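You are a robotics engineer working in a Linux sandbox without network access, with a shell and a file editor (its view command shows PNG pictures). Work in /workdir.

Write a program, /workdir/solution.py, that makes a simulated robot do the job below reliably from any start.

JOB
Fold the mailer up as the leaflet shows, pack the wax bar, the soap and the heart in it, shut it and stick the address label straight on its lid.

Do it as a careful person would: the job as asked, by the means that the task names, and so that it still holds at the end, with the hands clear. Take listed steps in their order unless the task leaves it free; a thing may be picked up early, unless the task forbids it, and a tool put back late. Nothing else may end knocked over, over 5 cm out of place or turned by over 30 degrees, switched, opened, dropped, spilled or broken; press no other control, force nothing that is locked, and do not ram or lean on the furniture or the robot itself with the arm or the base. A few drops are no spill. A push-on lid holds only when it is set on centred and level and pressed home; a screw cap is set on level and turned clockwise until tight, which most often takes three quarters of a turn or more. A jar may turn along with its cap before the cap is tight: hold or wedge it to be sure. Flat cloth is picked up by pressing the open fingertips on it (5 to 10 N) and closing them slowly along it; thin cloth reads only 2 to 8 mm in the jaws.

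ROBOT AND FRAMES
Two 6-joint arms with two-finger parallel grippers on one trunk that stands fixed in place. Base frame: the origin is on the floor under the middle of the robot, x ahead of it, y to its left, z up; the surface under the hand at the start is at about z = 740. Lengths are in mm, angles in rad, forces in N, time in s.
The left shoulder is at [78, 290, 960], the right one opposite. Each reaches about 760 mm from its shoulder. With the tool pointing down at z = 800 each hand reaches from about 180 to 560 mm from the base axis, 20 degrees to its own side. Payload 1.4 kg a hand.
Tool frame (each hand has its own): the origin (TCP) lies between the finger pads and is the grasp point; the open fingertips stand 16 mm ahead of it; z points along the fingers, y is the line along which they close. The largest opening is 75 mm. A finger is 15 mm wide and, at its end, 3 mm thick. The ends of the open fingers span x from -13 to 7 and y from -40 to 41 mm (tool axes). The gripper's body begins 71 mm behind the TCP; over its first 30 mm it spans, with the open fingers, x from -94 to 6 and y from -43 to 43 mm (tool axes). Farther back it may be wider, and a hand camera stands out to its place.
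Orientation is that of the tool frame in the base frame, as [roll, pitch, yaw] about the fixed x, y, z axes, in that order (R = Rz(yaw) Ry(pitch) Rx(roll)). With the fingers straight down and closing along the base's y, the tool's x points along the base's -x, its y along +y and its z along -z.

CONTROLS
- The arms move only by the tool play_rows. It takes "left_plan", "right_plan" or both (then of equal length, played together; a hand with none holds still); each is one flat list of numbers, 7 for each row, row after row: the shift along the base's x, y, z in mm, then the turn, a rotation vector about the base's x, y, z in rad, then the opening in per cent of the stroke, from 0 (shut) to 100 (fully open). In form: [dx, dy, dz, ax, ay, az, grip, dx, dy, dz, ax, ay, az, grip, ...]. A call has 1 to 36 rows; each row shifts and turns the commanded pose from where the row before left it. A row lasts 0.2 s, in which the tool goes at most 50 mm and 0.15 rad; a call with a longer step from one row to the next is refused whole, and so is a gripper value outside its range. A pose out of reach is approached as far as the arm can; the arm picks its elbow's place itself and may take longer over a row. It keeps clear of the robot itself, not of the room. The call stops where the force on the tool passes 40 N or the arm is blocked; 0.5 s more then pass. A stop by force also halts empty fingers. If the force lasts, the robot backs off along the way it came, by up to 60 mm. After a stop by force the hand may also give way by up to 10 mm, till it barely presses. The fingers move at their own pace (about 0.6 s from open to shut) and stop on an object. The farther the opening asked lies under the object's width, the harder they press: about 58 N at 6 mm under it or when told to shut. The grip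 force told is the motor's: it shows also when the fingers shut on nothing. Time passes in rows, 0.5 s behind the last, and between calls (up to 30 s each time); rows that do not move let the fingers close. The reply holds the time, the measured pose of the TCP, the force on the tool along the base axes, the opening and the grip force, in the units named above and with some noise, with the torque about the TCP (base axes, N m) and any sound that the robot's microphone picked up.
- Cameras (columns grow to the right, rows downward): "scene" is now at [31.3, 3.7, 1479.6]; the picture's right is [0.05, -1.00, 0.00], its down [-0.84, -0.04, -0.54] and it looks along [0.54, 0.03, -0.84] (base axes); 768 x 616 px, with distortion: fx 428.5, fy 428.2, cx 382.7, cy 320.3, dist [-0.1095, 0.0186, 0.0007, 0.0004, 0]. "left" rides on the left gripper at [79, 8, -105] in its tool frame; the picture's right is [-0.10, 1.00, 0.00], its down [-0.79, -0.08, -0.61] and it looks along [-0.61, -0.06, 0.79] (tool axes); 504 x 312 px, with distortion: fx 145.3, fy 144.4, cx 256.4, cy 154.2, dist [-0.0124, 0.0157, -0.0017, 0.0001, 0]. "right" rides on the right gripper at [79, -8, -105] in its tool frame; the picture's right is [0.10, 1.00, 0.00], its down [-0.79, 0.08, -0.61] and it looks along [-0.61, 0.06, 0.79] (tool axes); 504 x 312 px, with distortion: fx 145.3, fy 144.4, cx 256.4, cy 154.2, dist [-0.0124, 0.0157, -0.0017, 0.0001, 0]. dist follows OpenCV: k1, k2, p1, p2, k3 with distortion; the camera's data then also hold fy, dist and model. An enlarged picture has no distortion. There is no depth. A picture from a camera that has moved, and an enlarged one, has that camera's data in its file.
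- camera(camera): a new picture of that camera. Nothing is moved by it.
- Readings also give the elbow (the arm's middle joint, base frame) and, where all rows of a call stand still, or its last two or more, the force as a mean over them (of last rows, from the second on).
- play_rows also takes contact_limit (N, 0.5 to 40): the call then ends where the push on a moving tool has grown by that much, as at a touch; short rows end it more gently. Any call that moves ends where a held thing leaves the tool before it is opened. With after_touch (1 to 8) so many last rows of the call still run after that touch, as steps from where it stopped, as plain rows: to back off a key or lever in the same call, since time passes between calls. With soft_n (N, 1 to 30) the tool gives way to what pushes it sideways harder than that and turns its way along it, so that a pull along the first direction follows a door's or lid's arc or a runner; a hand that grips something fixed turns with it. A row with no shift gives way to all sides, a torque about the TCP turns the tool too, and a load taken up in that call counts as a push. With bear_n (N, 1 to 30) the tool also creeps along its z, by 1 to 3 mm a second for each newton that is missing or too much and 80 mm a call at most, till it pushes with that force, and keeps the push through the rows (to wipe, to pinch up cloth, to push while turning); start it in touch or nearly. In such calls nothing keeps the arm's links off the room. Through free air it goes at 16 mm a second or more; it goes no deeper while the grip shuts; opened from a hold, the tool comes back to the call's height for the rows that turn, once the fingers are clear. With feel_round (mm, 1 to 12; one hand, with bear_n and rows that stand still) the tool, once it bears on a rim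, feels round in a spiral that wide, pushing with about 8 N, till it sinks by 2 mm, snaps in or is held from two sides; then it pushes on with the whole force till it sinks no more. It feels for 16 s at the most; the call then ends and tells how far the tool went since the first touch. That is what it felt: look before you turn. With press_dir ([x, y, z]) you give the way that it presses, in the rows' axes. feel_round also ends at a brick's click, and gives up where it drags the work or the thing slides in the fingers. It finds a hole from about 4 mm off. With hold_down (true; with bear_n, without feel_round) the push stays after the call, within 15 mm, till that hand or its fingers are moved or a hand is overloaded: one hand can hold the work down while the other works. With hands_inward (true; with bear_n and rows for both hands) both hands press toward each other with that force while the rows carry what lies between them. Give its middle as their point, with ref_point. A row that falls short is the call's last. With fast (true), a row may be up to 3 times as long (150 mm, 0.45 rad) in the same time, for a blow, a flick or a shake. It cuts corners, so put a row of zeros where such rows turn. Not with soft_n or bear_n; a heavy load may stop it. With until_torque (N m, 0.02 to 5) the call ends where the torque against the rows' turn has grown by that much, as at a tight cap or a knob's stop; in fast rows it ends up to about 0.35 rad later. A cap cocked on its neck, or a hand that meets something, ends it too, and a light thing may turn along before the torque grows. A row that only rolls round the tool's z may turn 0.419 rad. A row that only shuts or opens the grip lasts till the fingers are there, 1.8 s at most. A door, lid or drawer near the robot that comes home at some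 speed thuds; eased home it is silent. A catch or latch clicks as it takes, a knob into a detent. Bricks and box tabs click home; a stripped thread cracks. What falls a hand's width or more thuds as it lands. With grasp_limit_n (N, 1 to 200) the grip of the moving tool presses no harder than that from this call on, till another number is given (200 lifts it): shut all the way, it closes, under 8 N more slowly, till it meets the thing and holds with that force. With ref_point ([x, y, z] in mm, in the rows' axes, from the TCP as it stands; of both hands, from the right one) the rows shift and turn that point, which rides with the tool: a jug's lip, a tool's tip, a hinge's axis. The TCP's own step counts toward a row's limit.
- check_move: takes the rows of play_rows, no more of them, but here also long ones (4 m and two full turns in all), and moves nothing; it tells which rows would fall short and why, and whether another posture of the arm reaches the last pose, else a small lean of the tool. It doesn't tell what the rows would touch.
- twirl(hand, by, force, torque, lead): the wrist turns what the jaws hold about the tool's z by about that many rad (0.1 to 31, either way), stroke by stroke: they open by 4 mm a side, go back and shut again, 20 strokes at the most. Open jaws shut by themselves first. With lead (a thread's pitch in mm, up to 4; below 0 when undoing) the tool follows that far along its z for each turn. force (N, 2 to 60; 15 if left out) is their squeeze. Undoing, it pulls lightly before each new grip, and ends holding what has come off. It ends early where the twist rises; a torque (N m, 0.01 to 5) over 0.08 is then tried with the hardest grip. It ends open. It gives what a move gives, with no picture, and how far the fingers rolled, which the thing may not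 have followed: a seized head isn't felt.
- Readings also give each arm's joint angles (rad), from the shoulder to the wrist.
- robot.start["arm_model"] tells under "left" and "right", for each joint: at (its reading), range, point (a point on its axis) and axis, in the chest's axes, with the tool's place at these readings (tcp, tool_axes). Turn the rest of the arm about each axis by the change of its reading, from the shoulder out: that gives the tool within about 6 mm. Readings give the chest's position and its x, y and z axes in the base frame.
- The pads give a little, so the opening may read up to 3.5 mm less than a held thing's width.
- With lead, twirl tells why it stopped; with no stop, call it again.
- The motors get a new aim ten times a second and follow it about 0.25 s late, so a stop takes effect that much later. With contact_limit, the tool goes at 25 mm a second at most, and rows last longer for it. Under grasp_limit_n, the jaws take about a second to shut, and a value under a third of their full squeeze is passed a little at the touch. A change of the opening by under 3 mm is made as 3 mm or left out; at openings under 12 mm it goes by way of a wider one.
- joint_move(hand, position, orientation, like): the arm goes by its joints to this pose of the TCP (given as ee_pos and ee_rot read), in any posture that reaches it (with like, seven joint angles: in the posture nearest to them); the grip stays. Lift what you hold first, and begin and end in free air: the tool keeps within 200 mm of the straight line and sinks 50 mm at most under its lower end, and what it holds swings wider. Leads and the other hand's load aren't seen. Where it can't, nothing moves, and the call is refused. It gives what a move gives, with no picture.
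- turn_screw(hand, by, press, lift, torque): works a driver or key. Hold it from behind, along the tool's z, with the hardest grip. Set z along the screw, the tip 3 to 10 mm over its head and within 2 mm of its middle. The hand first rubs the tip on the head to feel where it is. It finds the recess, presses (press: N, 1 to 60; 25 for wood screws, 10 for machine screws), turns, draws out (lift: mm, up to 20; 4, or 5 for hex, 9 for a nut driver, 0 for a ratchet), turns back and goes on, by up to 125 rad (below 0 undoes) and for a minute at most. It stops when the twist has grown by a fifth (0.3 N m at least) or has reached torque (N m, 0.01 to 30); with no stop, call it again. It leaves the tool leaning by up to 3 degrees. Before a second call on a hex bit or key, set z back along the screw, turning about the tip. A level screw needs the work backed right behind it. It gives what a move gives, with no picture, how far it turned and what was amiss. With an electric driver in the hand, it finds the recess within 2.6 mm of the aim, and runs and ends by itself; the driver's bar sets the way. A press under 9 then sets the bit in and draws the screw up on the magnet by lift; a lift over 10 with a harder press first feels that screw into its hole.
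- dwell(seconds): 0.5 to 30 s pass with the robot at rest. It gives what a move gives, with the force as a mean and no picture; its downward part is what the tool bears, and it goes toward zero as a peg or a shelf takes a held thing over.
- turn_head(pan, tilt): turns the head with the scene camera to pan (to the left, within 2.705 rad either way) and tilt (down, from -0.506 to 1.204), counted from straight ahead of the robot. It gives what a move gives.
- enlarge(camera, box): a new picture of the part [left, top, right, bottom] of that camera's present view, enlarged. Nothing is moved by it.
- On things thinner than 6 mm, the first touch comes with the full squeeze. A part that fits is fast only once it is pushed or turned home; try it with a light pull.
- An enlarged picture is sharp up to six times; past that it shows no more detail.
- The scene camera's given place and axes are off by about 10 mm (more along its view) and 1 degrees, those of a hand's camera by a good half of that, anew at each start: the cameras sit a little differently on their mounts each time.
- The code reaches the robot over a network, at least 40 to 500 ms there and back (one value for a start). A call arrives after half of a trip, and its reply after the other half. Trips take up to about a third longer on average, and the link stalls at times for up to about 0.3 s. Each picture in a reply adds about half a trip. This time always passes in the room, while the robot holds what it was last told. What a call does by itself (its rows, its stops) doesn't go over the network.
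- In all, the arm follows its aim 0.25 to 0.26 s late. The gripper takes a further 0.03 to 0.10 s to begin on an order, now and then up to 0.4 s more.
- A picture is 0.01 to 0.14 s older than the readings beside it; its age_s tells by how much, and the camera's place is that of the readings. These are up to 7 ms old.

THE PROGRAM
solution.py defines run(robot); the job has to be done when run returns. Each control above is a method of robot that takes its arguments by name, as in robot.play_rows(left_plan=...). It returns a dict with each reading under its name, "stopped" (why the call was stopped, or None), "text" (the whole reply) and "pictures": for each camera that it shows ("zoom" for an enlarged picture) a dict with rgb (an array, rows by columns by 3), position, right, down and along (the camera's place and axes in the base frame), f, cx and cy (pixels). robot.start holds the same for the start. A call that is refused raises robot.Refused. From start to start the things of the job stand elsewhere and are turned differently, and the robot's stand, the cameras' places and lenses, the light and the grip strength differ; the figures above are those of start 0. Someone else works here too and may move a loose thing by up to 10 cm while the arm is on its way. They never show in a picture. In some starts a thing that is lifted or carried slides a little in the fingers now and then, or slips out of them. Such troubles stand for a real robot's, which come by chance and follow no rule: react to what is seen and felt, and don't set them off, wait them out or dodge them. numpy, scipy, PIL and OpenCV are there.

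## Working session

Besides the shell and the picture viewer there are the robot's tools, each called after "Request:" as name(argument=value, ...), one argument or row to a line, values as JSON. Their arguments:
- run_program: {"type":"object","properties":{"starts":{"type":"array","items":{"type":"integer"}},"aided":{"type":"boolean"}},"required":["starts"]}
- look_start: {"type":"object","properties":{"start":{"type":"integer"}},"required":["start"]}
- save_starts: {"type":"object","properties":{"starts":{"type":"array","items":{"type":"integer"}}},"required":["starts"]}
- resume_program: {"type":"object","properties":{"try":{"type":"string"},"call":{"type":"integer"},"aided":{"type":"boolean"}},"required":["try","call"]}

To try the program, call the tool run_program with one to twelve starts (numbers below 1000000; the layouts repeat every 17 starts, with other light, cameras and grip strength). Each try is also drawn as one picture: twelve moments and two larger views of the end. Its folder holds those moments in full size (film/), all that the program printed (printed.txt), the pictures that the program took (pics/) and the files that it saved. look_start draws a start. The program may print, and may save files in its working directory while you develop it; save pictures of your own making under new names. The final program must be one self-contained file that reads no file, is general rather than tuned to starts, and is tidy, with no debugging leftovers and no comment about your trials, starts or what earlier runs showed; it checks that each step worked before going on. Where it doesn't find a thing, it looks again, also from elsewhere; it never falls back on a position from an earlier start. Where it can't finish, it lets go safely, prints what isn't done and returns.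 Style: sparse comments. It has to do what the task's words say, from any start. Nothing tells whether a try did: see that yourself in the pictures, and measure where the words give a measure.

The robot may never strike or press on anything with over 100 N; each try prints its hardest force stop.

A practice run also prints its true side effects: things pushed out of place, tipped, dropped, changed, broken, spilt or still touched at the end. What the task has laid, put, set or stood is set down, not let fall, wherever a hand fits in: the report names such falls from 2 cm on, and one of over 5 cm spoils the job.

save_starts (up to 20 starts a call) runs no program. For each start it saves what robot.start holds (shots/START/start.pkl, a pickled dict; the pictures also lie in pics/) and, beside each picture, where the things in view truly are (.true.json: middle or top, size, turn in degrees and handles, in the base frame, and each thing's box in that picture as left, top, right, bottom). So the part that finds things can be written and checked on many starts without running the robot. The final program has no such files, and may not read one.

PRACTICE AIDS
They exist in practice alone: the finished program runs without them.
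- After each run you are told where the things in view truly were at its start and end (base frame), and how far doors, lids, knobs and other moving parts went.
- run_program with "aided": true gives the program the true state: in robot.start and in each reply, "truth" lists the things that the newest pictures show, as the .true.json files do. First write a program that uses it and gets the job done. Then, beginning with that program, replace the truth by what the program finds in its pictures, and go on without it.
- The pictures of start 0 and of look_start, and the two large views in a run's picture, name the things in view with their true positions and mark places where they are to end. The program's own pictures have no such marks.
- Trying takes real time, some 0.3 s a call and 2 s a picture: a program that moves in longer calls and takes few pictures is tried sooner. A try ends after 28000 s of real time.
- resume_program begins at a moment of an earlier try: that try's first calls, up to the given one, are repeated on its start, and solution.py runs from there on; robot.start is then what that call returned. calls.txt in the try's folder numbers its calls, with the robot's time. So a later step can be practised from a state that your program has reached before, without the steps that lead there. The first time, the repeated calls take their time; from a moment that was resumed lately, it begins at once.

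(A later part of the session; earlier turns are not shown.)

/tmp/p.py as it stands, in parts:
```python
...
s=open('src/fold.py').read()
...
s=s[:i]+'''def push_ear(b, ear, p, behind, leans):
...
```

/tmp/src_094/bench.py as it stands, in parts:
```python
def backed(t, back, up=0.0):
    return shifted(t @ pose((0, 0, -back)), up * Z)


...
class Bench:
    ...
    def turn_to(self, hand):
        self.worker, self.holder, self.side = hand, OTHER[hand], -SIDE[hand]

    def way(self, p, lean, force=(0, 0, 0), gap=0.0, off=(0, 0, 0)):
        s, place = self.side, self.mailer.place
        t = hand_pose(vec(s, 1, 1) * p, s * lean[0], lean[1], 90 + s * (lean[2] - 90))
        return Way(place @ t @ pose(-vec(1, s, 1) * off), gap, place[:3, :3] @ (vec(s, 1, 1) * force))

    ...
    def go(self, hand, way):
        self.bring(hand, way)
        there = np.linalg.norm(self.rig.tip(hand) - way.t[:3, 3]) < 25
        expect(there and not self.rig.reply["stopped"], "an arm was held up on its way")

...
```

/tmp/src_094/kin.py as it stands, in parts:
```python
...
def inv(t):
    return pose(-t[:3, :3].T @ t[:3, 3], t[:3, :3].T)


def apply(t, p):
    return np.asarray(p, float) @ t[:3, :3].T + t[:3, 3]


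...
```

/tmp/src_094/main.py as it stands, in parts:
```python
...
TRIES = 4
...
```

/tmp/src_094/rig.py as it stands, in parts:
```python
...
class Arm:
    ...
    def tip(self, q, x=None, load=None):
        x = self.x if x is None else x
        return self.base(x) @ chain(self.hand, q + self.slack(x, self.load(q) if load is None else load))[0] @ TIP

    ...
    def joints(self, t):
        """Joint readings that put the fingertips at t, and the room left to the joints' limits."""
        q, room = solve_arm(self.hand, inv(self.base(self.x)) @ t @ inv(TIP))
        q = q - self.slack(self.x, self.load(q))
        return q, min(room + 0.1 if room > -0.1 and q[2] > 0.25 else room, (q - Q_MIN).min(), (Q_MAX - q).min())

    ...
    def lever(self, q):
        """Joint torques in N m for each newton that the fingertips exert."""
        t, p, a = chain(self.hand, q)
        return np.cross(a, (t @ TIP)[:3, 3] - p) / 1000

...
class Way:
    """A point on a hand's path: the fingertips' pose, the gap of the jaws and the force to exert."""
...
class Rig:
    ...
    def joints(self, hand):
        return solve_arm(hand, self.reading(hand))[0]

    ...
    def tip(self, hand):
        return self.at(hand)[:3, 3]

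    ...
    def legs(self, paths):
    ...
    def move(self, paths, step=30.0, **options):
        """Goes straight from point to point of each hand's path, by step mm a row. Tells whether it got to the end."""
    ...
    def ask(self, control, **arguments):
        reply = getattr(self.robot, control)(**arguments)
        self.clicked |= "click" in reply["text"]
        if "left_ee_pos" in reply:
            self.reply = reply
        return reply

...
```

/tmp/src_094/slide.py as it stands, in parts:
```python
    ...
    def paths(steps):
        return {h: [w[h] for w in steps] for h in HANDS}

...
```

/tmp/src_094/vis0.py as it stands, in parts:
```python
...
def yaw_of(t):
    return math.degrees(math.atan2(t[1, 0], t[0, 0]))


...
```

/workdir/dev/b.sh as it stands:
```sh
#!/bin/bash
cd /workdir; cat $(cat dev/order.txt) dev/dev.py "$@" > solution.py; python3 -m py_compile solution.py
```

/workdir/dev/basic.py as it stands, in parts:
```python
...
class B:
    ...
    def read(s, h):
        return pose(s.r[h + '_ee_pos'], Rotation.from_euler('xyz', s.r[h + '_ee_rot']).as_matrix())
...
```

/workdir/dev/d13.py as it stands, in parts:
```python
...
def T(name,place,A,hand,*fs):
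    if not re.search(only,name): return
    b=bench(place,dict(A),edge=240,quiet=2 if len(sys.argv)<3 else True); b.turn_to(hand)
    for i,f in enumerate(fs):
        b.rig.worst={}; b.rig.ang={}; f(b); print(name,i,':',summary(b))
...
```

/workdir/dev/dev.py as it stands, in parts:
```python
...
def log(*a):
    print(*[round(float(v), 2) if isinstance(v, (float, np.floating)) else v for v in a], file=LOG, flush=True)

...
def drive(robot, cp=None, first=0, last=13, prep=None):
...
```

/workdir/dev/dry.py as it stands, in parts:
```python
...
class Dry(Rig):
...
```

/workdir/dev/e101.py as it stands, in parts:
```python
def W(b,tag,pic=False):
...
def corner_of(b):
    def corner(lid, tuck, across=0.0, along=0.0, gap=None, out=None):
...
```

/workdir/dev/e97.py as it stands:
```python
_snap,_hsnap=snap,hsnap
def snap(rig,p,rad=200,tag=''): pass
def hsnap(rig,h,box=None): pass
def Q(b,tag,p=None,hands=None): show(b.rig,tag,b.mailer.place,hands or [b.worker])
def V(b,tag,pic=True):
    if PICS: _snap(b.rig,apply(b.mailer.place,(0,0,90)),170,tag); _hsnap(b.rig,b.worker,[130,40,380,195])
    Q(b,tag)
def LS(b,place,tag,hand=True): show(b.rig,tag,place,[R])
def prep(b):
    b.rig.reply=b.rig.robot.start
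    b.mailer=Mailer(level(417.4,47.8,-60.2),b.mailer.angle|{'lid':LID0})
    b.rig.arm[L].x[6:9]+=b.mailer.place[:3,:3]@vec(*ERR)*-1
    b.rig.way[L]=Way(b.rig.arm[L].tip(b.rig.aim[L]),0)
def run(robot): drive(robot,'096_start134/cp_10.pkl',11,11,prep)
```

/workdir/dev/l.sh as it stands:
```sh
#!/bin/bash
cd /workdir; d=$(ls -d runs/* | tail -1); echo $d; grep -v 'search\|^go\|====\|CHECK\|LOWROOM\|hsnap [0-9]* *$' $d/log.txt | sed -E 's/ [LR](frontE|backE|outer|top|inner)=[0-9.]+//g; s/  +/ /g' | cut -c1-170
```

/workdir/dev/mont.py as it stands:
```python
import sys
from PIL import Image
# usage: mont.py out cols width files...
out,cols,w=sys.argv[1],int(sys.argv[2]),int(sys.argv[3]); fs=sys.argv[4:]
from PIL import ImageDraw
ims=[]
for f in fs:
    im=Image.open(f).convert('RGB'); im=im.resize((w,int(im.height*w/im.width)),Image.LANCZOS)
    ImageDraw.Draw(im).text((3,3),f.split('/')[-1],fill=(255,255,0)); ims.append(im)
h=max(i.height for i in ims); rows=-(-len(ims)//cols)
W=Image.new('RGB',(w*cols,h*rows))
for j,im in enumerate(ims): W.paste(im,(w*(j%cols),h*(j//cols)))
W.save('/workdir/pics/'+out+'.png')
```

Request:
resume_program(
  try="095_start134",
  call=496,
  aided=true,
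)

```text
start 134: the program ran to its end; ended at 1201 s after 19 calls; force stops 0; side effects: order box flap is still touched; picture: runs/101_start134/film.png
truly, at the start (base frame, mm): mailer middle [478.0, -89.0, 741.0], turned -35.0 degrees; wax bar middle [375.0, 274.0, 748.0], turned 34.0 degrees; mailer inside top [481.0, -86.0, 743.0], turned -35.0 degrees; soap middle [558.0, 378.0, 748.0], turned 45.0 degrees; heart middle [648.0, 253.0, 748.0], turned 164.0 degrees; address label middle [412.0, -371.0, 815.0], turned -126.0 degrees; mailer left front ear middle [328.0, -92.0, 741.0], turned to -0.0 degrees (shut 90.0, open 0.0); mailer left wall top middle [344.0, 6.0, 741.0], turned to -0.0 degrees (shut 90.0, open 0.0); mailer left inner wall middle [316.0, 26.0, 741.0], turned to 0.0 degrees (shut 90.0, open 0.0); mailer left outer wall middle [372.0, -14.0, 741.0], turned to 0.0 degrees (shut 90.0, open 0.0); mailer front wall middle [426.0, -163.0, 741.0], turned to 0.0 degrees (shut 90.0, open 0.0); mailer left back ear middle [431.0, 54.0, 741.0], turned to 0.0 degrees (shut 90.0, open 0.0); mailer left lid wing middle [492.0, 122.0, 741.0], turned to 0.0 degrees (shut 90.0, open 0.0); mailer back wall middle [531.0, -15.0, 741.0], turned to -0.0 degrees (shut 90.0, open 0.0); mailer right front ear middle [526.0, -232.0, 741.0], turned to -0.0 degrees (shut 90.0, open 0.0); mailer right outer wall middle [584.0, -164.0, 741.0], turned to 0.0 degrees (shut 90.0, open 0.0)
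truly, at the end (base frame, mm): mailer middle [418.0, 34.0, 741.0], turned -62.0 degrees; wax bar middle [400.0, 79.0, 751.0], turned 28.0 degrees; mailer inside top [422.0, 36.0, 743.0], turned -62.0 degrees; soap middle [446.0, -15.0, 751.0], turned 29.0 degrees; heart middle [432.0, 41.0, 751.0], turned 115.0 degrees; address label middle [412.0, -371.0, 815.0], turned -126.0 degrees; mailer tuck flap middle [424.0, 37.0, 904.0], turned to 102.4 degrees (shut 90.0, open 0.0); mailer lid middle [458.0, 55.0, 860.0], turned to 12.3 degrees (shut 90.0, open 0.0); mailer left lid wing middle [397.0, 122.0, 856.0], turned to 87.8 degrees (shut 90.0, open 0.0); mailer right lid wing middle [479.0, -34.0, 856.0], turned to 87.4 degrees (shut 90.0, open 0.0); mailer left wall top middle [374.0, 119.0, 804.0], turned to 90.8 degrees (shut 90.0, open 0.0); mailer back wall middle [470.0, 61.0, 773.0], turned to 90.9 degrees (shut 90.0, open 0.0); mailer left outer wall middle [373.0, 122.0, 773.0], turned to 89.6 degrees (shut 90.0, open 0.0); mailer right wall top middle [462.0, -50.0, 804.0], turned to 92.5 degrees (shut 90.0, open 0.0); mailer front wall middle [366.0, 7.0, 773.0], turned to 89.8 degrees (shut 90.0, open 0.0); mailer right inner wall middle [461.0, -47.0, 773.0], turned to 86.8 degrees (shut 90.0, open 0.0)
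truly, parts that move: mailer left front ear turns from 90 (shut) to 0 (open) degrees: -0 at the start, -0 to 89.5 on the way, 89.5 at the end; mailer left wall top turns from 90 (shut) to 0 (open) degrees: -0 at the start, -0 to 90.8 on the way, 90.8 at the end; mailer left inner wall turns from 90 (shut) to 0 (open) degrees: 0 at the start, 0 to 88.6 on the way, 88.6 at the end; mailer left outer wall turns from 90 (shut) to 0 (open) degrees: 0 at the start, 0 to 89.6 on the way, 89.6 at the end; mailer front wall turns from 90 (shut) to 0 (open) degrees: 0 at the start, 0 to 89.8 on the way, 89.8 at the end; mailer left back ear turns from 90 (shut) to 0 (open) degrees: 0 at the start, 0 to 0 on the way, 0 at the end; mailer left lid wing turns from 90 (shut) to 0 (open) degrees: 0 at the start, 0 to 87.8 on the way, 87.8 at the end; mailer back wall turns from 90 (shut) to 0 (open) degrees: -0 at the start, -0 to 90.9 on the way, 90.9 at the end
```

```bash
cd /workdir; dev/l.sh
```

```text
runs/101_start134
look 0.64 [417.5 48.0 -60.3] front=88.7 back=89.5 lid=-0.6 tuck=48.0 Lwing=88.5 Rwing=90.4 tuck flap=48 Llid wing=88 Rlid wing=87 back=89 @=(418, 34, 741, -63, 0)
500 pre lid -1 tuck 48 back 89 box[0. 0.] F[-14.2 39.3 -28.5] R[ 31.1 -53.3] e[ -4. -4.1 -10. ] f[1.1 1.4 2.1] g66
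502 p35 lid 5 tuck 60 back 90 box[0. 0.] F[ -4.5 18.3 -46.5] R[ 27.1 -67.9] e[ 6. 6.3 16. ] f[ 1.1 -0.6 -3.7] g66
504 hsnap 1 tuck flap=54 lid=3 front=90 @=(418, 34, 741, -62, 0)
504 p48 lid 3 tuck 54 back 90 box[0. 0.] F[-12.6 27.8 -10. ] R[ 1.6 -44.4] e[-2.5 -1.4 -5.8] f[0.9 0.8 0.2] g66
506 p60 lid 5 tuck 54 back 90 box[0. 0.] F[-14.3 27.4 -5. ] R[ -3.7 -41.4] e[-4.3 -0.8 -3.8] f[ 1.5 0.2 -1.3] g66
508 hsnap 2 tuck flap=60 lid=6 back=91
508 p68 lid 6 tuck 60 back 91 box[0. 0.] F[-14.5 27.3 -4.8] R[ -7.2 -38.6] e[-4.7 -2. -2. ] f[ 1.4 0.2 -2.2] g66
510 p77 lid 8 tuck 69 back 91 box[0. 0.] F[-14.6 26.7 -4.9] R[-12.2 -35.9] e[-4.7 -3.9 -0.3] f[ 1.6 0.7 -3.4] g66
512 hsnap 3 tuck flap=77 lid=9
512 p85 lid 9 tuck 77 back 91 box[0. 0.] F[-14.8 26.1 -4.6] R[-15.5 -31.6] e[-4.8 -5.1 1.4] f[ 2. 1.1 -4.5] g63
514 p95 lid 10 tuck 88 back 91 box[0. 0.] F[-14.8 24.9 -4.9] R[-20.4 -28. ] e[-4.9 -6.6 3. ] f[ 1.8 1.3 -5.5] g60
516 hsnap 4 tuck flap=102 lid=12
516 p106 lid 12 tuck 102 back 91 box[0. 0.] F[-14.9 23. -4.6] R[-27.2 -25.3] e[-5.1 -9.6 3.4] f[ 1.8 1.6 -6.2] g58
```

```bash
cd /workdir; cat runs/101_start134/log.txt | cut -c1-200; cat runs/101_start134/calls.txt | tail -22 | cut -c1-200; ls runs/101_start134 runs/101_start134/pics | tail -40
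```

```text
==== 11 shutting the lid
  LOWROOM 498 left 0.05 [  5.  44.  44.  85.  65. -26.]
  search 0.64 0.64 [417.5 48.0 -60.3] fro
look 0.64 [417.5 48.0 -60.3] front=88.7 back=89.5 lid=-0.6 tuck=48.0 LfrontE=90.0 LbackE=90.0 Lwing=88.5 Louter=89.2 Ltop=88.0 Linner=87.8 RfrontE=90.0 RbackE=90.0 Rwing=90.4 Router=89.0 Rtop=92.6 Rin
500 pre lid -1 tuck 48 back 89 box[0. 0.] F[-14.2  39.3 -28.5] R[ 31.1 -53.3] e[ -4.   -4.1 -10. ] f[1.1 1.4 2.1] g66
502 p35 lid 5 tuck 60 back 90 box[0. 0.] F[ -4.5  18.3 -46.5] R[ 27.1 -67.9] e[ 6.   6.3 16. ] f[ 1.1 -0.6 -3.7] g66
504   hsnap 1 tuck flap=54 lid=3 front=90 @=(418, 34, 741, -62, 0)
504 p48 lid 3 tuck 54 back 90 box[0. 0.] F[-12.6  27.8 -10. ] R[  1.6 -44.4] e[-2.5 -1.4 -5.8] f[0.9 0.8 0.2] g66
506 p60 lid 5 tuck 54 back 90 box[0. 0.] F[-14.3  27.4  -5. ] R[ -3.7 -41.4] e[-4.3 -0.8 -3.8] f[ 1.5  0.2 -1.3] g66
508   hsnap 2 tuck flap=60 lid=6 back=91
508 p68 lid 6 tuck 60 back 91 box[0. 0.] F[-14.5  27.3  -4.8] R[ -7.2 -38.6] e[-4.7 -2.  -2. ] f[ 1.4  0.2 -2.2] g66
510 p77 lid 8 tuck 69 back 91 box[0. 0.] F[-14.6  26.7  -4.9] R[-12.2 -35.9] e[-4.7 -3.9 -0.3] f[ 1.6  0.7 -3.4] g66
512   hsnap 3 tuck flap=77 lid=9
512 p85 lid 9 tuck 77 back 91 box[0. 0.] F[-14.8  26.1  -4.6] R[-15.5 -31.6] e[-4.8 -5.1  1.4] f[ 2.   1.1 -4.5] g63
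514 p95 lid 10 tuck 88 back 91 box[0. 0.] F[-14.8  24.9  -4.9] R[-20.4 -28. ] e[-4.9 -6.6  3. ] f[ 1.8  1.3 -5.5] g60
516   hsnap 4 tuck flap=102 lid=12
516 p106 lid 12 tuck 102 back 91 box[0. 0.] F[-14.9  23.   -4.6] R[-27.2 -25.3] e[-5.1 -9.6  3.4] f[ 1.8  1.6 -6.2] g58
494 1176.3 s play_rows
495 1176.8 s enlarge
496 1178.4 s enlarge
497 1182.3 s play_rows
498 1182.7 s enlarge
499 1184.2 s enlarge
500 1186.1 s play_rows
501 1186.5 s enlarge
502 1188.1 s play_rows
503 1188.5 s enlarge
504 1189.9 s play_rows
505 1190.3 s enlarge
506 1191.6 s play_rows
507 1192.0 s enlarge
508 1193.4 s play_rows
509 1193.8 s enlarge
510 1195.6 s play_rows
511 1196.0 s enlarge
512 1197.8 s play_rows
513 1198.2 s enlarge
514 1200.0 s play_rows
515 1200.3 s enlarge
runs/101_start134:
calls.txt
film
film.png
log.txt
pics
printed.txt
s00.jpg
s01.jpg
s02.jpg
s03.jpg
s04.jpg
solution.py

runs/101_start134/pics:
555_zoom.json
555_zoom.png
557_zoom.json
557_zoom.png
558_zoom.json
558_zoom.png
560_zoom.json
560_zoom.png
562_zoom.json
562_zoom.png
564_zoom.json
564_zoom.png
566_zoom.json
566_zoom.png
568_zoom.json
568_zoom.png
570_zoom.json
570_zoom.png
572_zoom.json
572_zoom.png
574_zoom.json
574_zoom.png
```

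```bash
cd /workdir; python3 dev/mont.py a 4 470 runs/101_start134/pics/55[578]_zoom.png runs/101_start134/pics/56[0246]_zoom.png runs/101_start134/pics/574_zoom.png
```

```text
(no output)
```

View /workdir/pics/a.png

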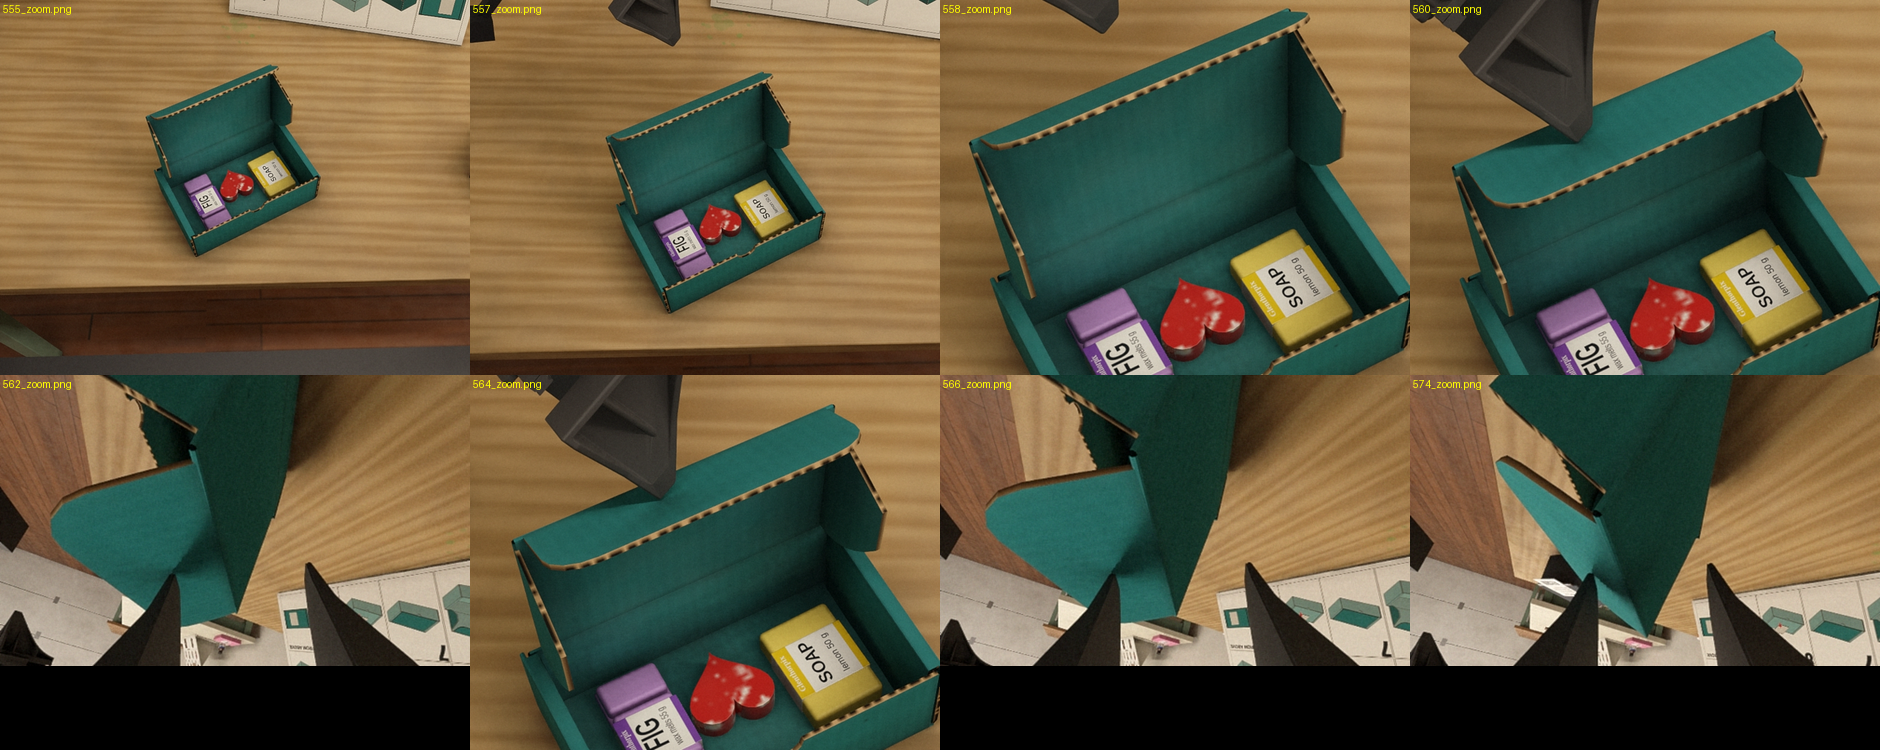

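```bash
cd /workdir; cat > /tmp/o.py <<'EOF'
PICS=False; LID0=-0.6; ERR=(0,4,0); TRIES=1
def J(b,tag):
    rig=b.rig; Bi=inv(b.mailer.place)
    log(rig.robot.n,tag,rig.reply['time_s'],f'e{Bi[:3,:3]@(rig.tip(L)-rig.way[L].t[:3,3])} q{np.degrees(rig.joints(L))} dq{np.degrees(rig.joints(L)-rig.aim[L])}',rig.reply['left_joint angles'], rig.reply['left_force'])
def lead_lid(b):
    rig, hand = b.rig, b.worker; corner=corner_of(b)
    lid = b.mailer.angle["lid"]
    b.go(hand, Way(backed(corner(lid, 22, gap=66).t, 10, 10), 66)); J(b,'pre')
    for i in range(6): rig.ask('dwell',seconds=.5); J(b,'dw')
    rig.move({hand: corner(lid,35,0,0,66)}, 8); J(b,'p35')
    for i in range(8): rig.ask('dwell',seconds=.5); J(b,'dw')
    W(b,'p35')
    raise SystemExit
def run(robot):
    try: drive(robot,'096_start134/cp_10.pkl',11,11,prep)
    except SystemExit: pass
EOF
dev/b.sh dev/e97.py dev/e101.py /tmp/o.py
```

```text
(no output)
```

Request:
resume_program(
  try="095_start134",
  call=496,
  aided=true,
)

```text
start 134: the program ran to its end; ended at 1204 s after 17 calls; force stops 0; side effects: none; picture: runs/102_start134/film.png
truly, at the start (base frame, mm): mailer middle [478.0, -89.0, 741.0], turned -35.0 degrees; wax bar middle [375.0, 274.0, 748.0], turned 34.0 degrees; mailer inside top [481.0, -86.0, 743.0], turned -35.0 degrees; soap middle [558.0, 378.0, 748.0], turned 45.0 degrees; heart middle [648.0, 253.0, 748.0], turned 164.0 degrees; address label middle [412.0, -371.0, 815.0], turned -126.0 degrees; mailer left front ear middle [328.0, -92.0, 741.0], turned to -0.0 degrees (shut 90.0, open 0.0); mailer left wall top middle [344.0, 6.0, 741.0], turned to -0.0 degrees (shut 90.0, open 0.0); mailer left inner wall middle [316.0, 26.0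, 741.0], turned to 0.0 degrees (shut 90.0, open 0.0); mailer left outer wall middle [372.0, -14.0, 741.0], turned to 0.0 degrees (shut 90.0, open 0.0); mailer front wall middle [426.0, -163.0, 741.0], turned to 0.0 degrees (shut 90.0, open 0.0); mailer left back ear middle [431.0, 54.0, 741.0], turned to 0.0 degrees (shut 90.0, open 0.0); mailer left lid wing middle [492.0, 122.0, 741.0], turned to 0.0 degrees (shut 90.0, open 0.0); mailer back wall middle [531.0, -15.0, 741.0], turned to -0.0 degrees (shut 90.0, open 0.0); mailer right front ear middle [526.0, -232.0, 741.0], turned to -0.0 degrees (shut 90.0, open 0.0); mailer right outer wall middle [584.0, -164.0, 741.0], turned to 0.0 degrees (shut 90.0, open 0.0)
truly, at the end (base frame, mm): mailer middle [418.0, 34.0, 741.0], turned -63.0 degrees; wax bar middle [400.0, 79.0, 751.0], turned 28.0 degrees; mailer inside top [422.0, 36.0, 743.0], turned -63.0 degrees; soap middle [446.0, -15.0, 751.0], turned 29.0 degrees; heart middle [432.0, 40.0, 751.0], turned 115.0 degrees; address label middle [412.0, -371.0, 815.0], turned -126.0 degrees; mailer tuck flap middle [447.0, 49.0, 937.0], turned to 49.0 degrees (shut 90.0, open 0.0); mailer lid middle [469.0, 60.0, 862.0], turned to 1.5 degrees (shut 90.0, open 0.0); mailer left lid wing middle [407.0, 127.0, 862.0], turned to 87.8 degrees (shut 90.0, open 0.0); mailer right lid wing middle [488.0, -29.0, 862.0], turned to 87.4 degrees (shut 90.0, open 0.0); mailer back wall middle [471.0, 61.0, 773.0], turned to 90.5 degrees (shut 90.0, open 0.0); mailer left wall top middle [375.0, 118.0, 804.0], turned to 90.8 degrees (shut 90.0, open 0.0); mailer right wall top middle [462.0, -50.0, 804.0], turned to 92.5 degrees (shut 90.0, open 0.0); mailer left inner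 wall middle [376.0, 115.0, 773.0], turned to 88.6 degrees (shut 90.0, open 0.0); mailer left outer wall middle [373.0, 121.0, 773.0], turned to 89.6 degrees (shut 90.0, open 0.0); mailer right inner wall middle [461.0, -47.0, 773.0], turned to 86.8 degrees (shut 90.0, open 0.0)
truly, parts that move: mailer left front ear turns from 90 (shut) to 0 (open) degrees: -0 at the start, -0 to 89.5 on the way, 89.5 at the end; mailer left wall top turns from 90 (shut) to 0 (open) degrees: -0 at the start, -0 to 90.8 on the way, 90.8 at the end; mailer left inner wall turns from 90 (shut) to 0 (open) degrees: 0 at the start, 0 to 88.6 on the way, 88.6 at the end; mailer left outer wall turns from 90 (shut) to 0 (open) degrees: 0 at the start, 0 to 89.6 on the way, 89.6 at the end; mailer front wall turns from 90 (shut) to 0 (open) degrees: 0 at the start, 0 to 0 on the way, 0 at the end; mailer left back ear turns from 90 (shut) to 0 (open) degrees: 0 at the start, 0 to 0 on the way, 0 at the end; mailer left lid wing turns from 90 (shut) to 0 (open) degrees: 0 at the start, 0 to 87.8 on the way, 87.8 at the end; mailer back wall turns from 90 (shut) to 0 (open) degrees: -0 at the start, -0 to 90.5 on the way, 90.5 at the end
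```

```bash
cd /workdir; cat $(ls -d runs/* | tail -1)/log.txt | cut -c1-250
```

```text
==== 11 shutting the lid
  LOWROOM 498 left 0.05 [  5.  44.  44.  85.  65. -26.]
498 pre 1182.3 e[ -4.   -4.1 -10. ] q[ 16.5  56.6  25.7  89.5  57.3 -34.3] dq[ 0.2  2.3 -2.5  2.7  0.5 -0.2] [0.288, 0.986, 0.0, 0.45, 1.559, 1.0, -0.599] [-4.2, 1.2, -1.8]
499 dw 1183.7 e[  0.3  -0.  -17.9] q[ 16.5  58.3  24.2  89.   57.3 -34.2] dq[ 0.2  3.9 -3.9  2.2  0.5 -0.1] [0.288, 1.014, 0.0, 0.431, 1.548, 1.002, -0.597] [6.1, -1.9, 1.3]
500 dw 1185.0 e[ -0.4  -0.9 -19.8] q[ 16.5  58.2  24.8  88.9  57.3 -34.3] dq[ 0.2  3.9 -3.3  2.1  0.5 -0.2] [0.288, 1.014, 0.0, 0.438, 1.548, 1.0, -0.597] [6.8, -1.0, 0.1]
501 dw 1186.4 e[ -0.4  -0.9 -19.7] q[ 16.5  58.2  24.9  88.8  57.3 -34.3] dq[ 0.2  3.8 -3.2  2.1  0.5 -0.2] [0.288, 1.012, 0.0, 0.438, 1.548, 1.0, -0.597] [5.5, -1.5, 1.1]
502 dw 1187.8 e[ -0.4  -1.  -19.6] q[ 16.5  58.2  24.8  88.9  57.3 -34.3] dq[ 0.2  3.8 -3.3  2.1  0.5 -0.2] [0.288, 1.012, 0.0, 0.44, 1.548, 1.0, -0.597] [5.9, -0.9, 1.7]
503 dw 1189.2 e[ -0.4  -1.  -19.6] q[ 16.5  58.1  25.   88.8  57.3 -34.3] dq[ 0.2  3.7 -3.1  2.   0.5 -0.1] [0.288, 1.012, 0.0, 0.44, 1.546, 1.0, -0.597] [5.9, -2.2, 1.6]
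504 dw 1190.6 e[ -0.4  -1.  -19.5] q[ 16.5  58.1  24.9  88.8  57.3 -34.3] dq[ 0.2  3.8 -3.2  2.1  0.5 -0.1] [0.288, 1.012, 0.0, 0.44, 1.546, 1.0, -0.597] [5.4, -0.3, 1.1]
505 p35 1192.2 e[ 6.8  5.8 15.2] q[ 17.7  47.5  43.2  76.5  57.  -32.5] dq[ 0.  -0.5 -2.  -0.4 -0.2  0. ] [0.309, 0.831, 0.0, 0.752, 1.337, 0.997, -0.567] [-1.5, -0.4, 0.4]
506 dw 1193.6 e[-2.4 -3.3 -3.8] q[ 17.8  49.7  42.9  79.5  57.2 -33. ] dq[ 0.1  1.7 -2.4  2.6  0.  -0.4] [0.311, 0.866, 0.0, 0.752, 1.386, 0.998, -0.576] [-7.9, 2.7, -3.1]
507 dw 1195.0 e[-3.3 -2.7 -4.5] q[ 17.7  49.5  43.4  79.3  57.2 -33. ] dq[-0.   1.5 -1.9  2.3  0.  -0.4] [0.309, 0.866, 0.0, 0.754, 1.386, 0.998, -0.576] [-5.0, 1.0, -1.4]
508 dw 1196.4 e[-3.1 -2.7 -4.2] q[ 17.6  49.5  43.4  79.2  57.1 -33. ] dq[-0.   1.5 -1.9  2.3 -0.1 -0.5] [0.309, 0.866, 0.0, 0.754, 1.386, 0.998, -0.576] [-4.6, 1.3, -1.3]
509 dw 1197.7 e[-3.1 -2.6 -4.2] q[ 17.6  49.6  43.2  79.3  57.1 -33.1] dq[-0.   1.6 -2.1  2.4 -0.1 -0.5] [0.309, 0.866, 0.0, 0.752, 1.386, 0.998, -0.576] [-5.1, 1.3, -1.9]
510 dw 1199.1 e[-3.1 -2.6 -4.1] q[ 17.6  49.6  43.1  79.4  57.1 -33.1] dq[-0.   1.6 -2.2  2.5 -0.1 -0.5] [0.309, 0.866, 0.0, 0.752, 1.386, 0.998, -0.576] [-3.6, 0.5, -1.3]
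511 dw 1200.5 e[-2.9 -2.5 -4. ] q[ 17.7  49.6  43.1  79.4  57.2 -33.1] dq[ 0.   1.6 -2.2  2.5  0.  -0.5] [0.309, 0.866, 0.0, 0.752, 1.386, 0.998, -0.576] [-4.1, 1.5, -2.1]
512 dw 1201.9 e[-2.9 -2.4 -3.7] q[ 17.7  49.6  43.1  79.4  57.2 -33.1] dq[-0.   1.6 -2.2  2.4 -0.  -0.5] [0.309, 0.866, 0.0, 0.75, 1.386, 0.998, -0.576] [-4.1, 0.7, -2.0]
513 dw 1203.4 e[-2.9 -2.3 -3.5] q[ 17.7  49.6  42.9  79.5  57.2 -33.1] dq[-0.   1.6 -2.3  2.5 -0.  -0.5] [0.309, 0.866, 0.0, 0.75, 1.386, 0.998, -0.576] [-3.6, 1.4, -3.0]
514 p35 lid 2 tuck 49 back 90 box[0. 0.] F[-12.9  30.8 -15.8] R[ 10.7 -48.7] e[-2.9 -2.3 -3.5] f[1.2 1.  0.4] g66
```

```bash
cd /workdir
cat dev/d13.py dev/dry.py dev/lib.py
```

```text
exec(open('/workdir/dev/dry.py').read())
def log(*a):
    if a[0]=='go' and a[3]<0: print(a,end=' ')
def S(*a,**k): pass
Q=LS=keep=V=S
DEEP=False
Dry.catch_up=lambda s,h: None; Dry.reply={"stopped":None}
DryBench.look=lambda s,*a,**k: s.mailer.angle
only=sys.argv[1] if len(sys.argv)>1 else '.'
def T(name,place,A,hand,*fs):
    if not re.search(only,name): return
    b=bench(place,dict(A),edge=240,quiet=2 if len(sys.argv)<3 else True); b.turn_to(hand)
    for i,f in enumerate(fs):
        b.rig.worst={}; b.rig.ang={}; f(b); print(name,i,':',summary(b))
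A={'front':78,'back':85,'left back ear':-26,'right back ear':-26}
T('back',level(390,-10,0),{'back':10,'lid':10},R,lambda b:raise_back(b,156))
T('front',level(390,-10,0),A|{'front':0},R,lambda b:raise_front(b))
T('earsR',level(432,54,-24),A,R,lambda b:hold_at(b,level(400,55,-90),-58),fold_ears,lambda b:(b.park(R),release(b)))
A|={'right back ear':92,'right front ear':96,'back':74}
T('earsL',level(400,55,-90),A,L,lambda b:hold_at(b,level(385,0,-90),-58),fold_ears,lambda b:(b.park(L),release(b)))
A|={'left back ear':92,'left front ear':96,'back':71}
def half(b): b.mailer=b.mailer.bent({b.name('outer'):50,b.name('top'):49,b.name('inner'):4,'back':85})
def done(b): b.mailer=b.mailer.bent({b.name('outer'):89,b.name('top'):90,b.name('inner'):90,'back':89})
T('wallL',level(385,0,-90),A,L,lambda b:hold_at(b,level(400,0,-90),-20),stand_back,lambda b:(raise_side(b),half(b),b.park(L)),lambda b:(roll_side(b),done(b),b.park(L),release(b)),seat_side)
A|={'left outer':90,'left top':90,'left inner':90,'back':88,'front':88}
T('wallR',level(400,0,-90),A,R,lambda b:hold_at(b,level(400,150,-90),-20),lambda b:(raise_side(b),half(b),b.park(R),move_to(b,level(400,60,-90),10)),lambda b:(roll_side(b),done(b),b.park(R),release(b)),seat_side)
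A|={'right outer':90,'right top':90,'right inner':90}
T('tuck',level(400,60,-90),A,R,lambda b:hold_at(b,level(435,95,-90),-45,10,-46),fold_tuck,lambda b:b.park(R))
A|={'tuck':48,'lid':2}
T('wingR',level(435,95,-90),A,R,lambda b:hold_at(b,level(390,50,-90),-45,10,-46),lambda b:fold_wing(b,158),lambda b:(b.park(R),release(b)))
A|={'right wing':90}
T('wingL',level(390,50,-90),A,L,lambda b:hold_at(b,level(380,-45,-90),-45,10,-46),lambda b:fold_wing(b,158),lambda b:(b.park(L),b.carry(R,PACKING),release(b)))
A|={'left wing':88,'lid':0}
def pick(b,name,place,grip,width,lean,tilt):
    low=grasp_pose(place@grip,lean,tilt); b.rig.way[L]=Way(shifted(low,38*Z),width); return low
T('pack',PACKING,A,L,*[lambda b,n=n,x=x:pack_good(b,n,x,{n:level(470,462,20)}) for n,x in (('wax bar',-35),('soap',33),('heart',-3))],lambda b:make_room(b,-3,47),lambda b:draw_in(b,61,vec(-8,0,0)),lambda b:draw_in(b,-62,vec(8,0,0)),lambda b:draw_in(b,-52,vec(0,16,0)),lambda b:draw_in(b,55,vec(-8,12,0)),lead_lid,press_lid)
exec(open('/workdir/dev/lib.py').read())
def log(*a): print(*a)
def show(*a): pass
def checkpoint(*a): pass
def S(b,tag,*a,**k): print('--',tag)
P=Q=S
REST={'front':79,'back':78,'front ear':98,'back ear':98,'wing':90,'tuck':80,'lid':0,'outer':51,'top':26,'inner':29}
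class FakeRobot:
    def __getattr__(s,k): return lambda **kw: {'text':'','stopped':None}
class Dry(Rig):
    quiet=True
    def __init__(s):
        s.robot=FakeRobot(); s.arm={h:Arm(h) for h in HANDS}; s.way={h:Way(PARK[h],0) for h in HANDS}; s.ang={}; s.clicked=False; s.rel=None; s.worst={}
    def at(s,h): return s.way[h].t
    def width(s,h): return max(s.way[h].gap,2.5)
    def force(s,h): return s.way[h].force
    def ask(s,*a,**k): pass
    def settle(s,*a,**k): pass
    def check(s,ways,ang,moving):
        m=s.b.mailer.bent(ang); poses=m.poses(); out={}
        sh={h:Shape(s.arm[h],w.t,w.gap) for h,w in ways.items()}; cmd={}
        for h,w in ways.items():
            q,_=s.arm[h].joints(w.t); cmd[h]=Shape(s.arm[h],s.arm[h].tip(q+s.arm[h].lever(q)@w.force/s.GAIN),w.gap) if w.force.any() else sh[h]
        for h,w in ways.items():
            k=h[0].upper()
            if not s.carrying:
              for n in PANELS:
                d=apply(poses[n],PANELS[n].dots); r=np.min([np.linalg.norm(d-apply(w.t,(0,j*w.gap/2,0)),axis=1) for j in (1,-1)],0); ok=(r>14)&(r<330)
                if ok.any(): out[k+':'+n]=(sh[h].distance(d[ok])-1.35-np.minimum(8,0.1*r[ok]-1)).min()
            if h in moving:
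                bl=sh[h].balls()[:-7]
                out[k+' room']=min(sh[h].room,cmd[h].room+.08)*100-12; out[k+' table']=sh[h].off_table()-8; out[k+' trunk']=cmd[h].off_trunk()-12
                out[k+' feeder']=(np.maximum(bl[:,1]+270,bl[:,2]-820)-bl[:,3]).min()-8; out[k+' leaflet']=(680+0.2*(bl[:,2]-740)-bl[:,0]-bl[:,3]).min()-10
        out['apart']=min(sh[L].apart(sh[R]),cmd[L].apart(cmd[R]))-15
        return out
    carrying=False
    def move(s,paths,step=30,joint=False,**kw):
        paths={h:p if isinstance(p,list) else [p] for h,p in paths.items() if p is not None}
        for i,(here,there) in enumerate(s.legs(paths)):
            a0=s.ang; a1=dict(a0)
            for p in paths.values(): a1|=getattr(p[min(i,len(p)-1)],'angles',{})
            worst={}
            for u in ((.25,.5,.75,1) if joint else (.5,1)):
                ways=dict(s.way)
                for h,w in there.items():
                    t=blend(here[h].t,w.t,u)
                    if joint: qa,qb=(s.arm[h].joints(x.t)[0] for x in (here[h],w)); t=s.arm[h].tip(qa+(qb-qa)*u)
                    ways[h]=Way(t,w.gap,w.force)
                for k,v in s.check(ways,{n:a0.get(n,s.b.mailer.angle[n])*(1-u)+a*u for n,a in a1.items()},there).items(): worst[k]=min(worst.get(k,99),v)
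            s.ang=a1; s.way|=there
            bad=sorted((v,k) for k,v in worst.items() if v<0)
            for v,k in bad: s.worst[k]=min(s.worst.get(k,0),v)
            if s.quiet!=2 and (bad or not s.quiet):
                print(' '.join(f"{h[0].upper()}{np.round(apply(inv(s.b.mailer.place),w.t[:3,3])).astype(int)} q{np.round(np.degrees(s.arm[h].joints(w.t)[0])).astype(int)}" for h,w in there.items()),'J' if joint else '',', '.join(f'{k} {v:.0f}' for v,k in bad[:5]))
        return True
    def travel(s,paths,**kw): return s.move(paths,joint=True)
class DryBench(Bench):
    def push(s,part,angles,*a,**k):
        w=super().push(part,angles,*a,**k); w.angles={s.name(n):v for n,v in angles.items()}; return w
    def fold(s,hand,ways,hold=0): s.rig.move({hand:ways}); return 0
    def look(s,*cr,**k):
        s.mailer=s.mailer.bent({s.name(n):REST[n.replace('left ','').replace('right ','')] for c in cr for n in c[0].split('+')}); s.rig.ang={}; return s.mailer.angle
    def carry(s,*a,**k):
        s.rig.carrying=True; r=super().carry(*a,**k); s.rig.carrying=False; return r
def bench(place,angles,edge=200,quiet=True):
    r=Dry(); r.quiet=quiet; r.b=DryBench(r,Mailer(place,angles),edge,600); return r.b

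def summary(b,drop='^$'): return ', '.join(f'{k} {v:.0f}' for k,v in sorted(b.rig.worst.items(),key=lambda kv:kv[1]) if not re.search(drop,k))
import time,sys,os,pickle,json,glob
os.chdir('/workdir')
_files=[l.strip() for l in open('dev/order.txt') if l.strip()]
exec(compile(''.join(open(f).read() for f in _files),'<src>','exec'),globals())
np.set_printoptions(precision=1, suppress=True, linewidth=200)
def load_pic(path):
    d=json.load(open(path.replace('.png','.json'))); d['rgb']=cv2.imread(path)[...,::-1]; return d
def truth_of(s):
    out={}
    for g in glob.glob(f'shots/{s}/pics/*.true.json'):
        d=json.load(open(g)); out|={t['name']:t for t in (d if isinstance(d,list) else d['things'])}
    return out
```

```bash
cd /workdir; cat > dev/d14.py <<'EOF'
import re,sys
src=open('/workdir/dev/d13.py').read()
head,tail=src.split("def T(",1)
exec(head)
_mv=Dry.move
Q3=[]
def move(s,paths,step=30,joint=False,**kw):
    ps={h:p if isinstance(p,list) else [p] for h,p in paths.items() if p is not None}
    for here,there in s.legs(ps):
        for h,w in there.items():
            q=s.arm[h].joints(w.t)[0]; qc=q+s.arm[h].lever(q)@w.force/s.GAIN
            if np.degrees(min(q[2],qc[2]))<45: Q3.append(f"{h[0].upper()}{'J' if joint else ''}{np.round(apply(inv(s.b.mailer.place),w.t[:3,3])).astype(int)}q3={np.degrees(q[2]):.0f}/{np.degrees(qc[2]):.0f},q4={np.degrees(q[3]):.0f}")
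    s.way|=there
    return True
Dry.move=move
def summary(b):
    out=' '.join(Q3); Q3.clear(); return out
exec("def T("+tail)
EOF
time python3 dev/d14.py 2>&1 | cut -c1-600
```

```text
back 0 : 
front 0 : 
earsR 0 : 
earsR 1 : 
earsR 2 : 
earsL 0 : 
earsL 1 : 
earsL 2 : 
wallL 0 : 
wallL 1 : 
wallL 2 : 
wallL 3 : 
wallL 4 : 
wallR 0 : 
wallR 1 : 
wallR 2 : 
wallR 3 : 
tuck 0 : 
tuck 1 : RJ[ 73  67 245]q3=38/38,q4=67
tuck 2 : 
wingR 0 : 
wingR 1 : 
wingR 2 : 
wingL 0 : 
wingL 1 : 
wingL 2 : 
pack 0 : 
pack 1 : 
pack 2 : 
pack 3 : 
pack 4 : 
pack 5 : 
pack 6 : 
pack 7 : 
pack 8 : 
pack 9 : 
real	0m8.312s
user	0m8.287s
sys	0m0.066s
```

```bash
cd /workdir; cat > dev/d15.py <<'EOF'
exec(open('/workdir/dev/lib.py').read())
import __main__
def unp(o):
    if isinstance(o,tuple) and len(o) and isinstance(o[0],str) and o[0]=='@robot': return None
    if isinstance(o,tuple) and len(o) and isinstance(o[0],str) and o[0]=='@obj':
        x=object.__new__(globals()[o[1]]); x.__dict__.update({k:unp(v) for k,v in o[2].items()}); return x
    if isinstance(o,dict): return {k:unp(v) for k,v in o.items()}
    if isinstance(o,list): return [unp(v) for v in o]
    return o
def load(p): return unp(pickle.load(open(p,'rb'))[1])[0]
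exec(open('/workdir/dev/e101.py').read())
if __name__=='__main__' and len(sys.argv)>1:
  for p in sorted(glob.glob('runs/0[89][0-9]_start*/cp_10.pkl')):
    try: b=load(p)
    except Exception as e: continue
    b.turn_to(L); c=corner_of(b); lid=b.mailer.angle['lid']
    ts=[backed(c(lid,22,gap=66).t,10,10),c(lid,35,gap=66).t,c(lid+1,60,gap=66).t,c(lid+3,85,gap=64).t]
    print(p[5:-10],b.rig.arm[L].x[6:9],b.mailer.place[:2,3],f'{yaw_of(b.mailer.place):.0f} lid {lid:.0f}',[round(np.degrees(b.rig.arm[L].joints(t)[0][2])) for t in ts],round(np.degrees(b.rig.arm[L].joints(ts[0])[0][3])))
EOF
python3 dev/d15.py x
```

```text
082_start51 [-2.9  0.2  1.9] [413.7  44.2] -61 lid -2 [54, 63, 72, 81] 70
082_start52 [ 3.1  2.2 -5.6] [417.8  40. ] -60 lid -1 [54, 63, 71, 80] 70
082_start53 [ 2.6  0.  -1.5] [415.7  44.6] -60 lid -0 [59, 67, 75, 83] 70
082_start54 [ 2.8 -0.5 -3.3] [417.8  42. ] -60 lid -1 [57, 65, 74, 82] 70
082_start55 [-2.2 -1.6 -3.4] [417.2  47.4] -61 lid -2 [53, 63, 72, 81] 71
082_start57 [8.2 0.2 2.2] [418.3  44.5] -60 lid -1 [57, 66, 74, 82] 66
082_start58 [-4.7  0.6 -8.2] [419.3  45.8] -60 lid -1 [48, 58, 68, 77] 73
082_start59 [ 2.8 -0.3 -4. ] [417.6  42.2] -61 lid -1 [54, 63, 72, 81] 71
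082_start60 [-6.7 -1.2 -5.1] [420.8  44.2] -60 lid -1 [47, 57, 67, 76] 75
082_start61 [ 5.1 -0.7 -0.2] [416.5  43.1] -60 lid -1 [54, 63, 72, 81] 77
082_start62 [ 5.   4.4 -4.3] [419.4  44.5] -61 lid -1 [54, 63, 72, 81] 68
084_start56 [ 8.8  2.1 -1.1] [419.1  43.2] -61 lid -1 [58, 66, 75, 83] 66
084_start61 [5.2 0.1 0.8] [418.3  43.3] -61 lid -0 [57, 65, 74, 82] 75
084_start63 [-7.4  2.1 -3.6] [416.7  44.3] -60 lid -3 [47, 58, 68, 77] 78
084_start64 [ 4.3 -1.4 -5.5] [418.2  45.8] -60 lid -2 [55, 64, 73, 81] 72
084_start65 [-11.2  -0.3  -3.4] [417.   43.8] -60 lid -0 [50, 60, 69, 78] 75
084_start66 [-16.2   1.3  -0.6] [418.5  42.4] -60 lid -1 [45, 56, 66, 75] 80
084_start67 [-1.4 -3.2 -5.7] [420.3  51.4] -61 lid -1 [50, 60, 69, 78] 71
084_start68 [13.3 -1.4 -2.1] [417.9  44. ] -60 lid -1 [62, 70, 78, 86] 66
084_start69 [ 3.1  2.4 -5.3] [418.8  43.7] -60 lid -1 [54, 63, 72, 80] 70
084_start70 [ 3.4  0.3 -0.3] [416.5  43.4] -60 lid -1 [58, 66, 75, 83] 71
084_start71 [ 2.6 -1.3 -4.1] [418.6  45.4] -60 lid -1 [55, 64, 73, 81] 72
085_start57 [10.  -0.3 -4. ] [420.5  45.9] -61 lid -0 [57, 66, 75, 83] 66
085_start66 [-16.6   0.3  -2.9] [417.5  46.6] -60 lid -1 [46, 56, 66, 75] 80
085_start72 [-1.2 -2.  -2.8] [417.2  46.7] -60 lid -2 [54, 64, 73, 81] 70
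085_start73 [ 9.2  2.1 -1.5] [420.5  40.5] -59 lid 0 [60, 68, 76, 84] 64
085_start74 [ 8.7 -0.3 -6.4] [420.2  44.4] -61 lid -0 [56, 65, 74, 82] 66
085_start75 [-5.9  0.6 -8.3] [417.1  45.4] -60 lid -1 [51, 61, 70, 79] 71
085_start76 [ 4.  -0.3 -2.1] [416.9  47.1] -60 lid -1 [57, 66, 75, 83] 70
085_start78 [-11.5  -0.5   0.1] [421.1  41.6] -61 lid -0 [46, 57, 67, 76] 79
085_start79 [ 6.3  4.3 -6.9] [416.1  44.8] -60 lid -1 [57, 65, 74, 82] 66
085_start80 [-8.   1.9 -1.6] [419.8  44.3] -61 lid 0 [38, 51, 62, 72] 83
085_start81 [-11.5  -1.7  -4.9] [417.3  41.5] -60 lid -1 [47, 57, 67, 76] 75
087_start77 [-7.  -1.3 -3.9] [419.6  43.3] -61 lid -1 [48, 58, 68, 77] 74
088_start66 [-18.5   0.9  -0.8] [418.3  45.7] -61 lid -2 [43, 55, 65, 75] 81
088_start75 [-5.6  0.4 -7.4] [418.8  44.9] -60 lid -1 [50, 59, 69, 78] 72
088_start82 [-10.6  -0.3  -3.6] [418.3  43.3] -60 lid -1 [48, 58, 68, 77] 76
088_start84 [14.6 -3.3 -6.7] [416.8  41.9] -60 lid -0 [61, 69, 77, 85] 65
088_start85 [-1.8  0.1 -0.2] [417.3  46. ] -61 lid -1 [52, 62, 71, 80] 71
088_start87 [ 3.3  0.7 -2.2] [416.5  43.7] -60 lid -1 [58, 66, 75, 83] 71
088_start88 [ 2.2 -0.3 -2.9] [417.   44.6] -60 lid -2 [56, 65, 74, 82] 71
088_start89 [-0.8 -2.4 -2.3] [416.3  47.2] -61 lid -2 [54, 63, 72, 81] 70
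088_start90 [ 9.3  2.5 -3.9] [413.5  42.1] -61 lid -2 [58, 66, 75, 83] 68
088_start91 [ 9.4 -0.2 -6.4] [418.   44.6] -60 lid -2 [56, 65, 74, 82] 66
088_start93 [ 3.4 -0.6 -3.4] [418.8  43.8] -60 lid -1 [55, 64, 73, 81] 71
089_start1009 [ 9.9 -0.1 -5.2] [420.4  40.9] -61 lid -0 [58, 66, 75, 83] 65
089_start2043 [ 2.5 -0.3 -2.3] [417.9  43.8] -60 lid -2 [55, 64, 73, 81] 71
089_start5002 [-1.9 -2.3 -2.2] [417.4  46.6] -61 lid -1 [52, 62, 71, 80] 72
089_start70011 [ 9.4  0.2 -4.2] [415.2  46.8] -60 lid -2 [59, 67, 76, 84] 66
089_start86 [ 3.7  1.7 -7.1] [417.4  45.2] -60 lid -2 [53, 62, 71, 79] 71
089_start94 [-6.6 -1.  -3.4] [417.5  42. ] -61 lid -1 [50, 59, 69, 78] 73
089_start96 [ 5.5  4.2 -2.6] [416.4  40.8] -59 lid -1 [59, 67, 76, 83] 64
089_start97 [-7.5  1.9 -2.5] [415.5  44.3] -60 lid -2 [50, 60, 70, 78] 76
089_start98 [ 4.9 -1.3 -3.8] [418.5  45.2] -60 lid -1 [57, 65, 74, 82] 71
089_start99 [ 6.6  0.2 -3.8] [417.4  43.7] -61 lid -3 [53, 62, 72, 80] 75
094_start101 [-1.6 -3.6 -6.2] [419.3  44.9] -61 lid -1 [50, 60, 70, 79] 70
094_start113 [ 5.6  4.2 -4.2] [416.1  46.4] -60 lid -1 [57, 65, 74, 82] 67
094_start114 [-7.1  1.8 -2.4] [415.6  47.1] -60 lid -1 [52, 61, 70, 79] 75
094_start115 [ 3.2 -1.2 -3.3] [418.6  43.3] -61 lid -1 [56, 64, 73, 81] 72
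094_start116 [-9.9 -0.1 -3. ] [419.8  44.1] -60 lid -1 [48, 58, 68, 77] 76
094_start117 [-18.8   0.   -0.3] [417.1  44.9] -61 lid -1 [46, 57, 67, 76] 80
094_start118 [-1.6 -3.  -4.5] [417.1  43.6] -61 lid -2 [48, 58, 68, 77] 72
094_start119 [14.4 -0.4 -1.6] [417.5  46.9] -60 lid -1 [62, 70, 78, 86] 66
094_start120 [ 2.1  2.4 -5.2] [416.8  45. ] -60 lid -1 [54, 63, 72, 81] 70
094_start121 [ 4.6  0.2 -3.2] [414.   40.7] -61 lid -2 [55, 64, 73, 81] 72
094_start122 [ 2.9 -0.5 -3.2] [417.3  40.4] -60 lid -1 [56, 64, 73, 82] 70
094_start66 [-18.    0.6  -1.7] [417.1  44. ] -60 lid -1 [45, 56, 66, 76] 80
096_start134 [-33.8  -0.5   0.3] [419.6  40.3] -60 lid -0 [31, 46, 59, 69] 86
096_start135 [13.7 -3.4 -7.2] [423.   44.4] -60 lid -1 [58, 66, 75, 83] 67
096_start136 [-1.2 -0.8 -3.4] [418.5  42.3] -60 lid -1 [53, 62, 71, 79] 70
096_start137 [ 2.6  1.9 -4.9] [417.6  44.3] -60 lid -2 [53, 62, 71, 80] 71
096_start138 [ 3.4 -0.1 -2.5] [414.4  42.4] -60 lid -1 [58, 66, 75, 83] 71
096_start139 [ 2.7 -0.6 -3.1] [413.7  45.3] -59 lid -1 [60, 68, 77, 85] 68
096_start151 [-18.9  -0.3  -0.8] [416.   46.5] -60 lid -1 [49, 59, 68, 77] 78
096_start168 [-16.8  -0.1  -1.9] [419.7  44.6] -59 lid -2 [45, 56, 66, 75] 80
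```

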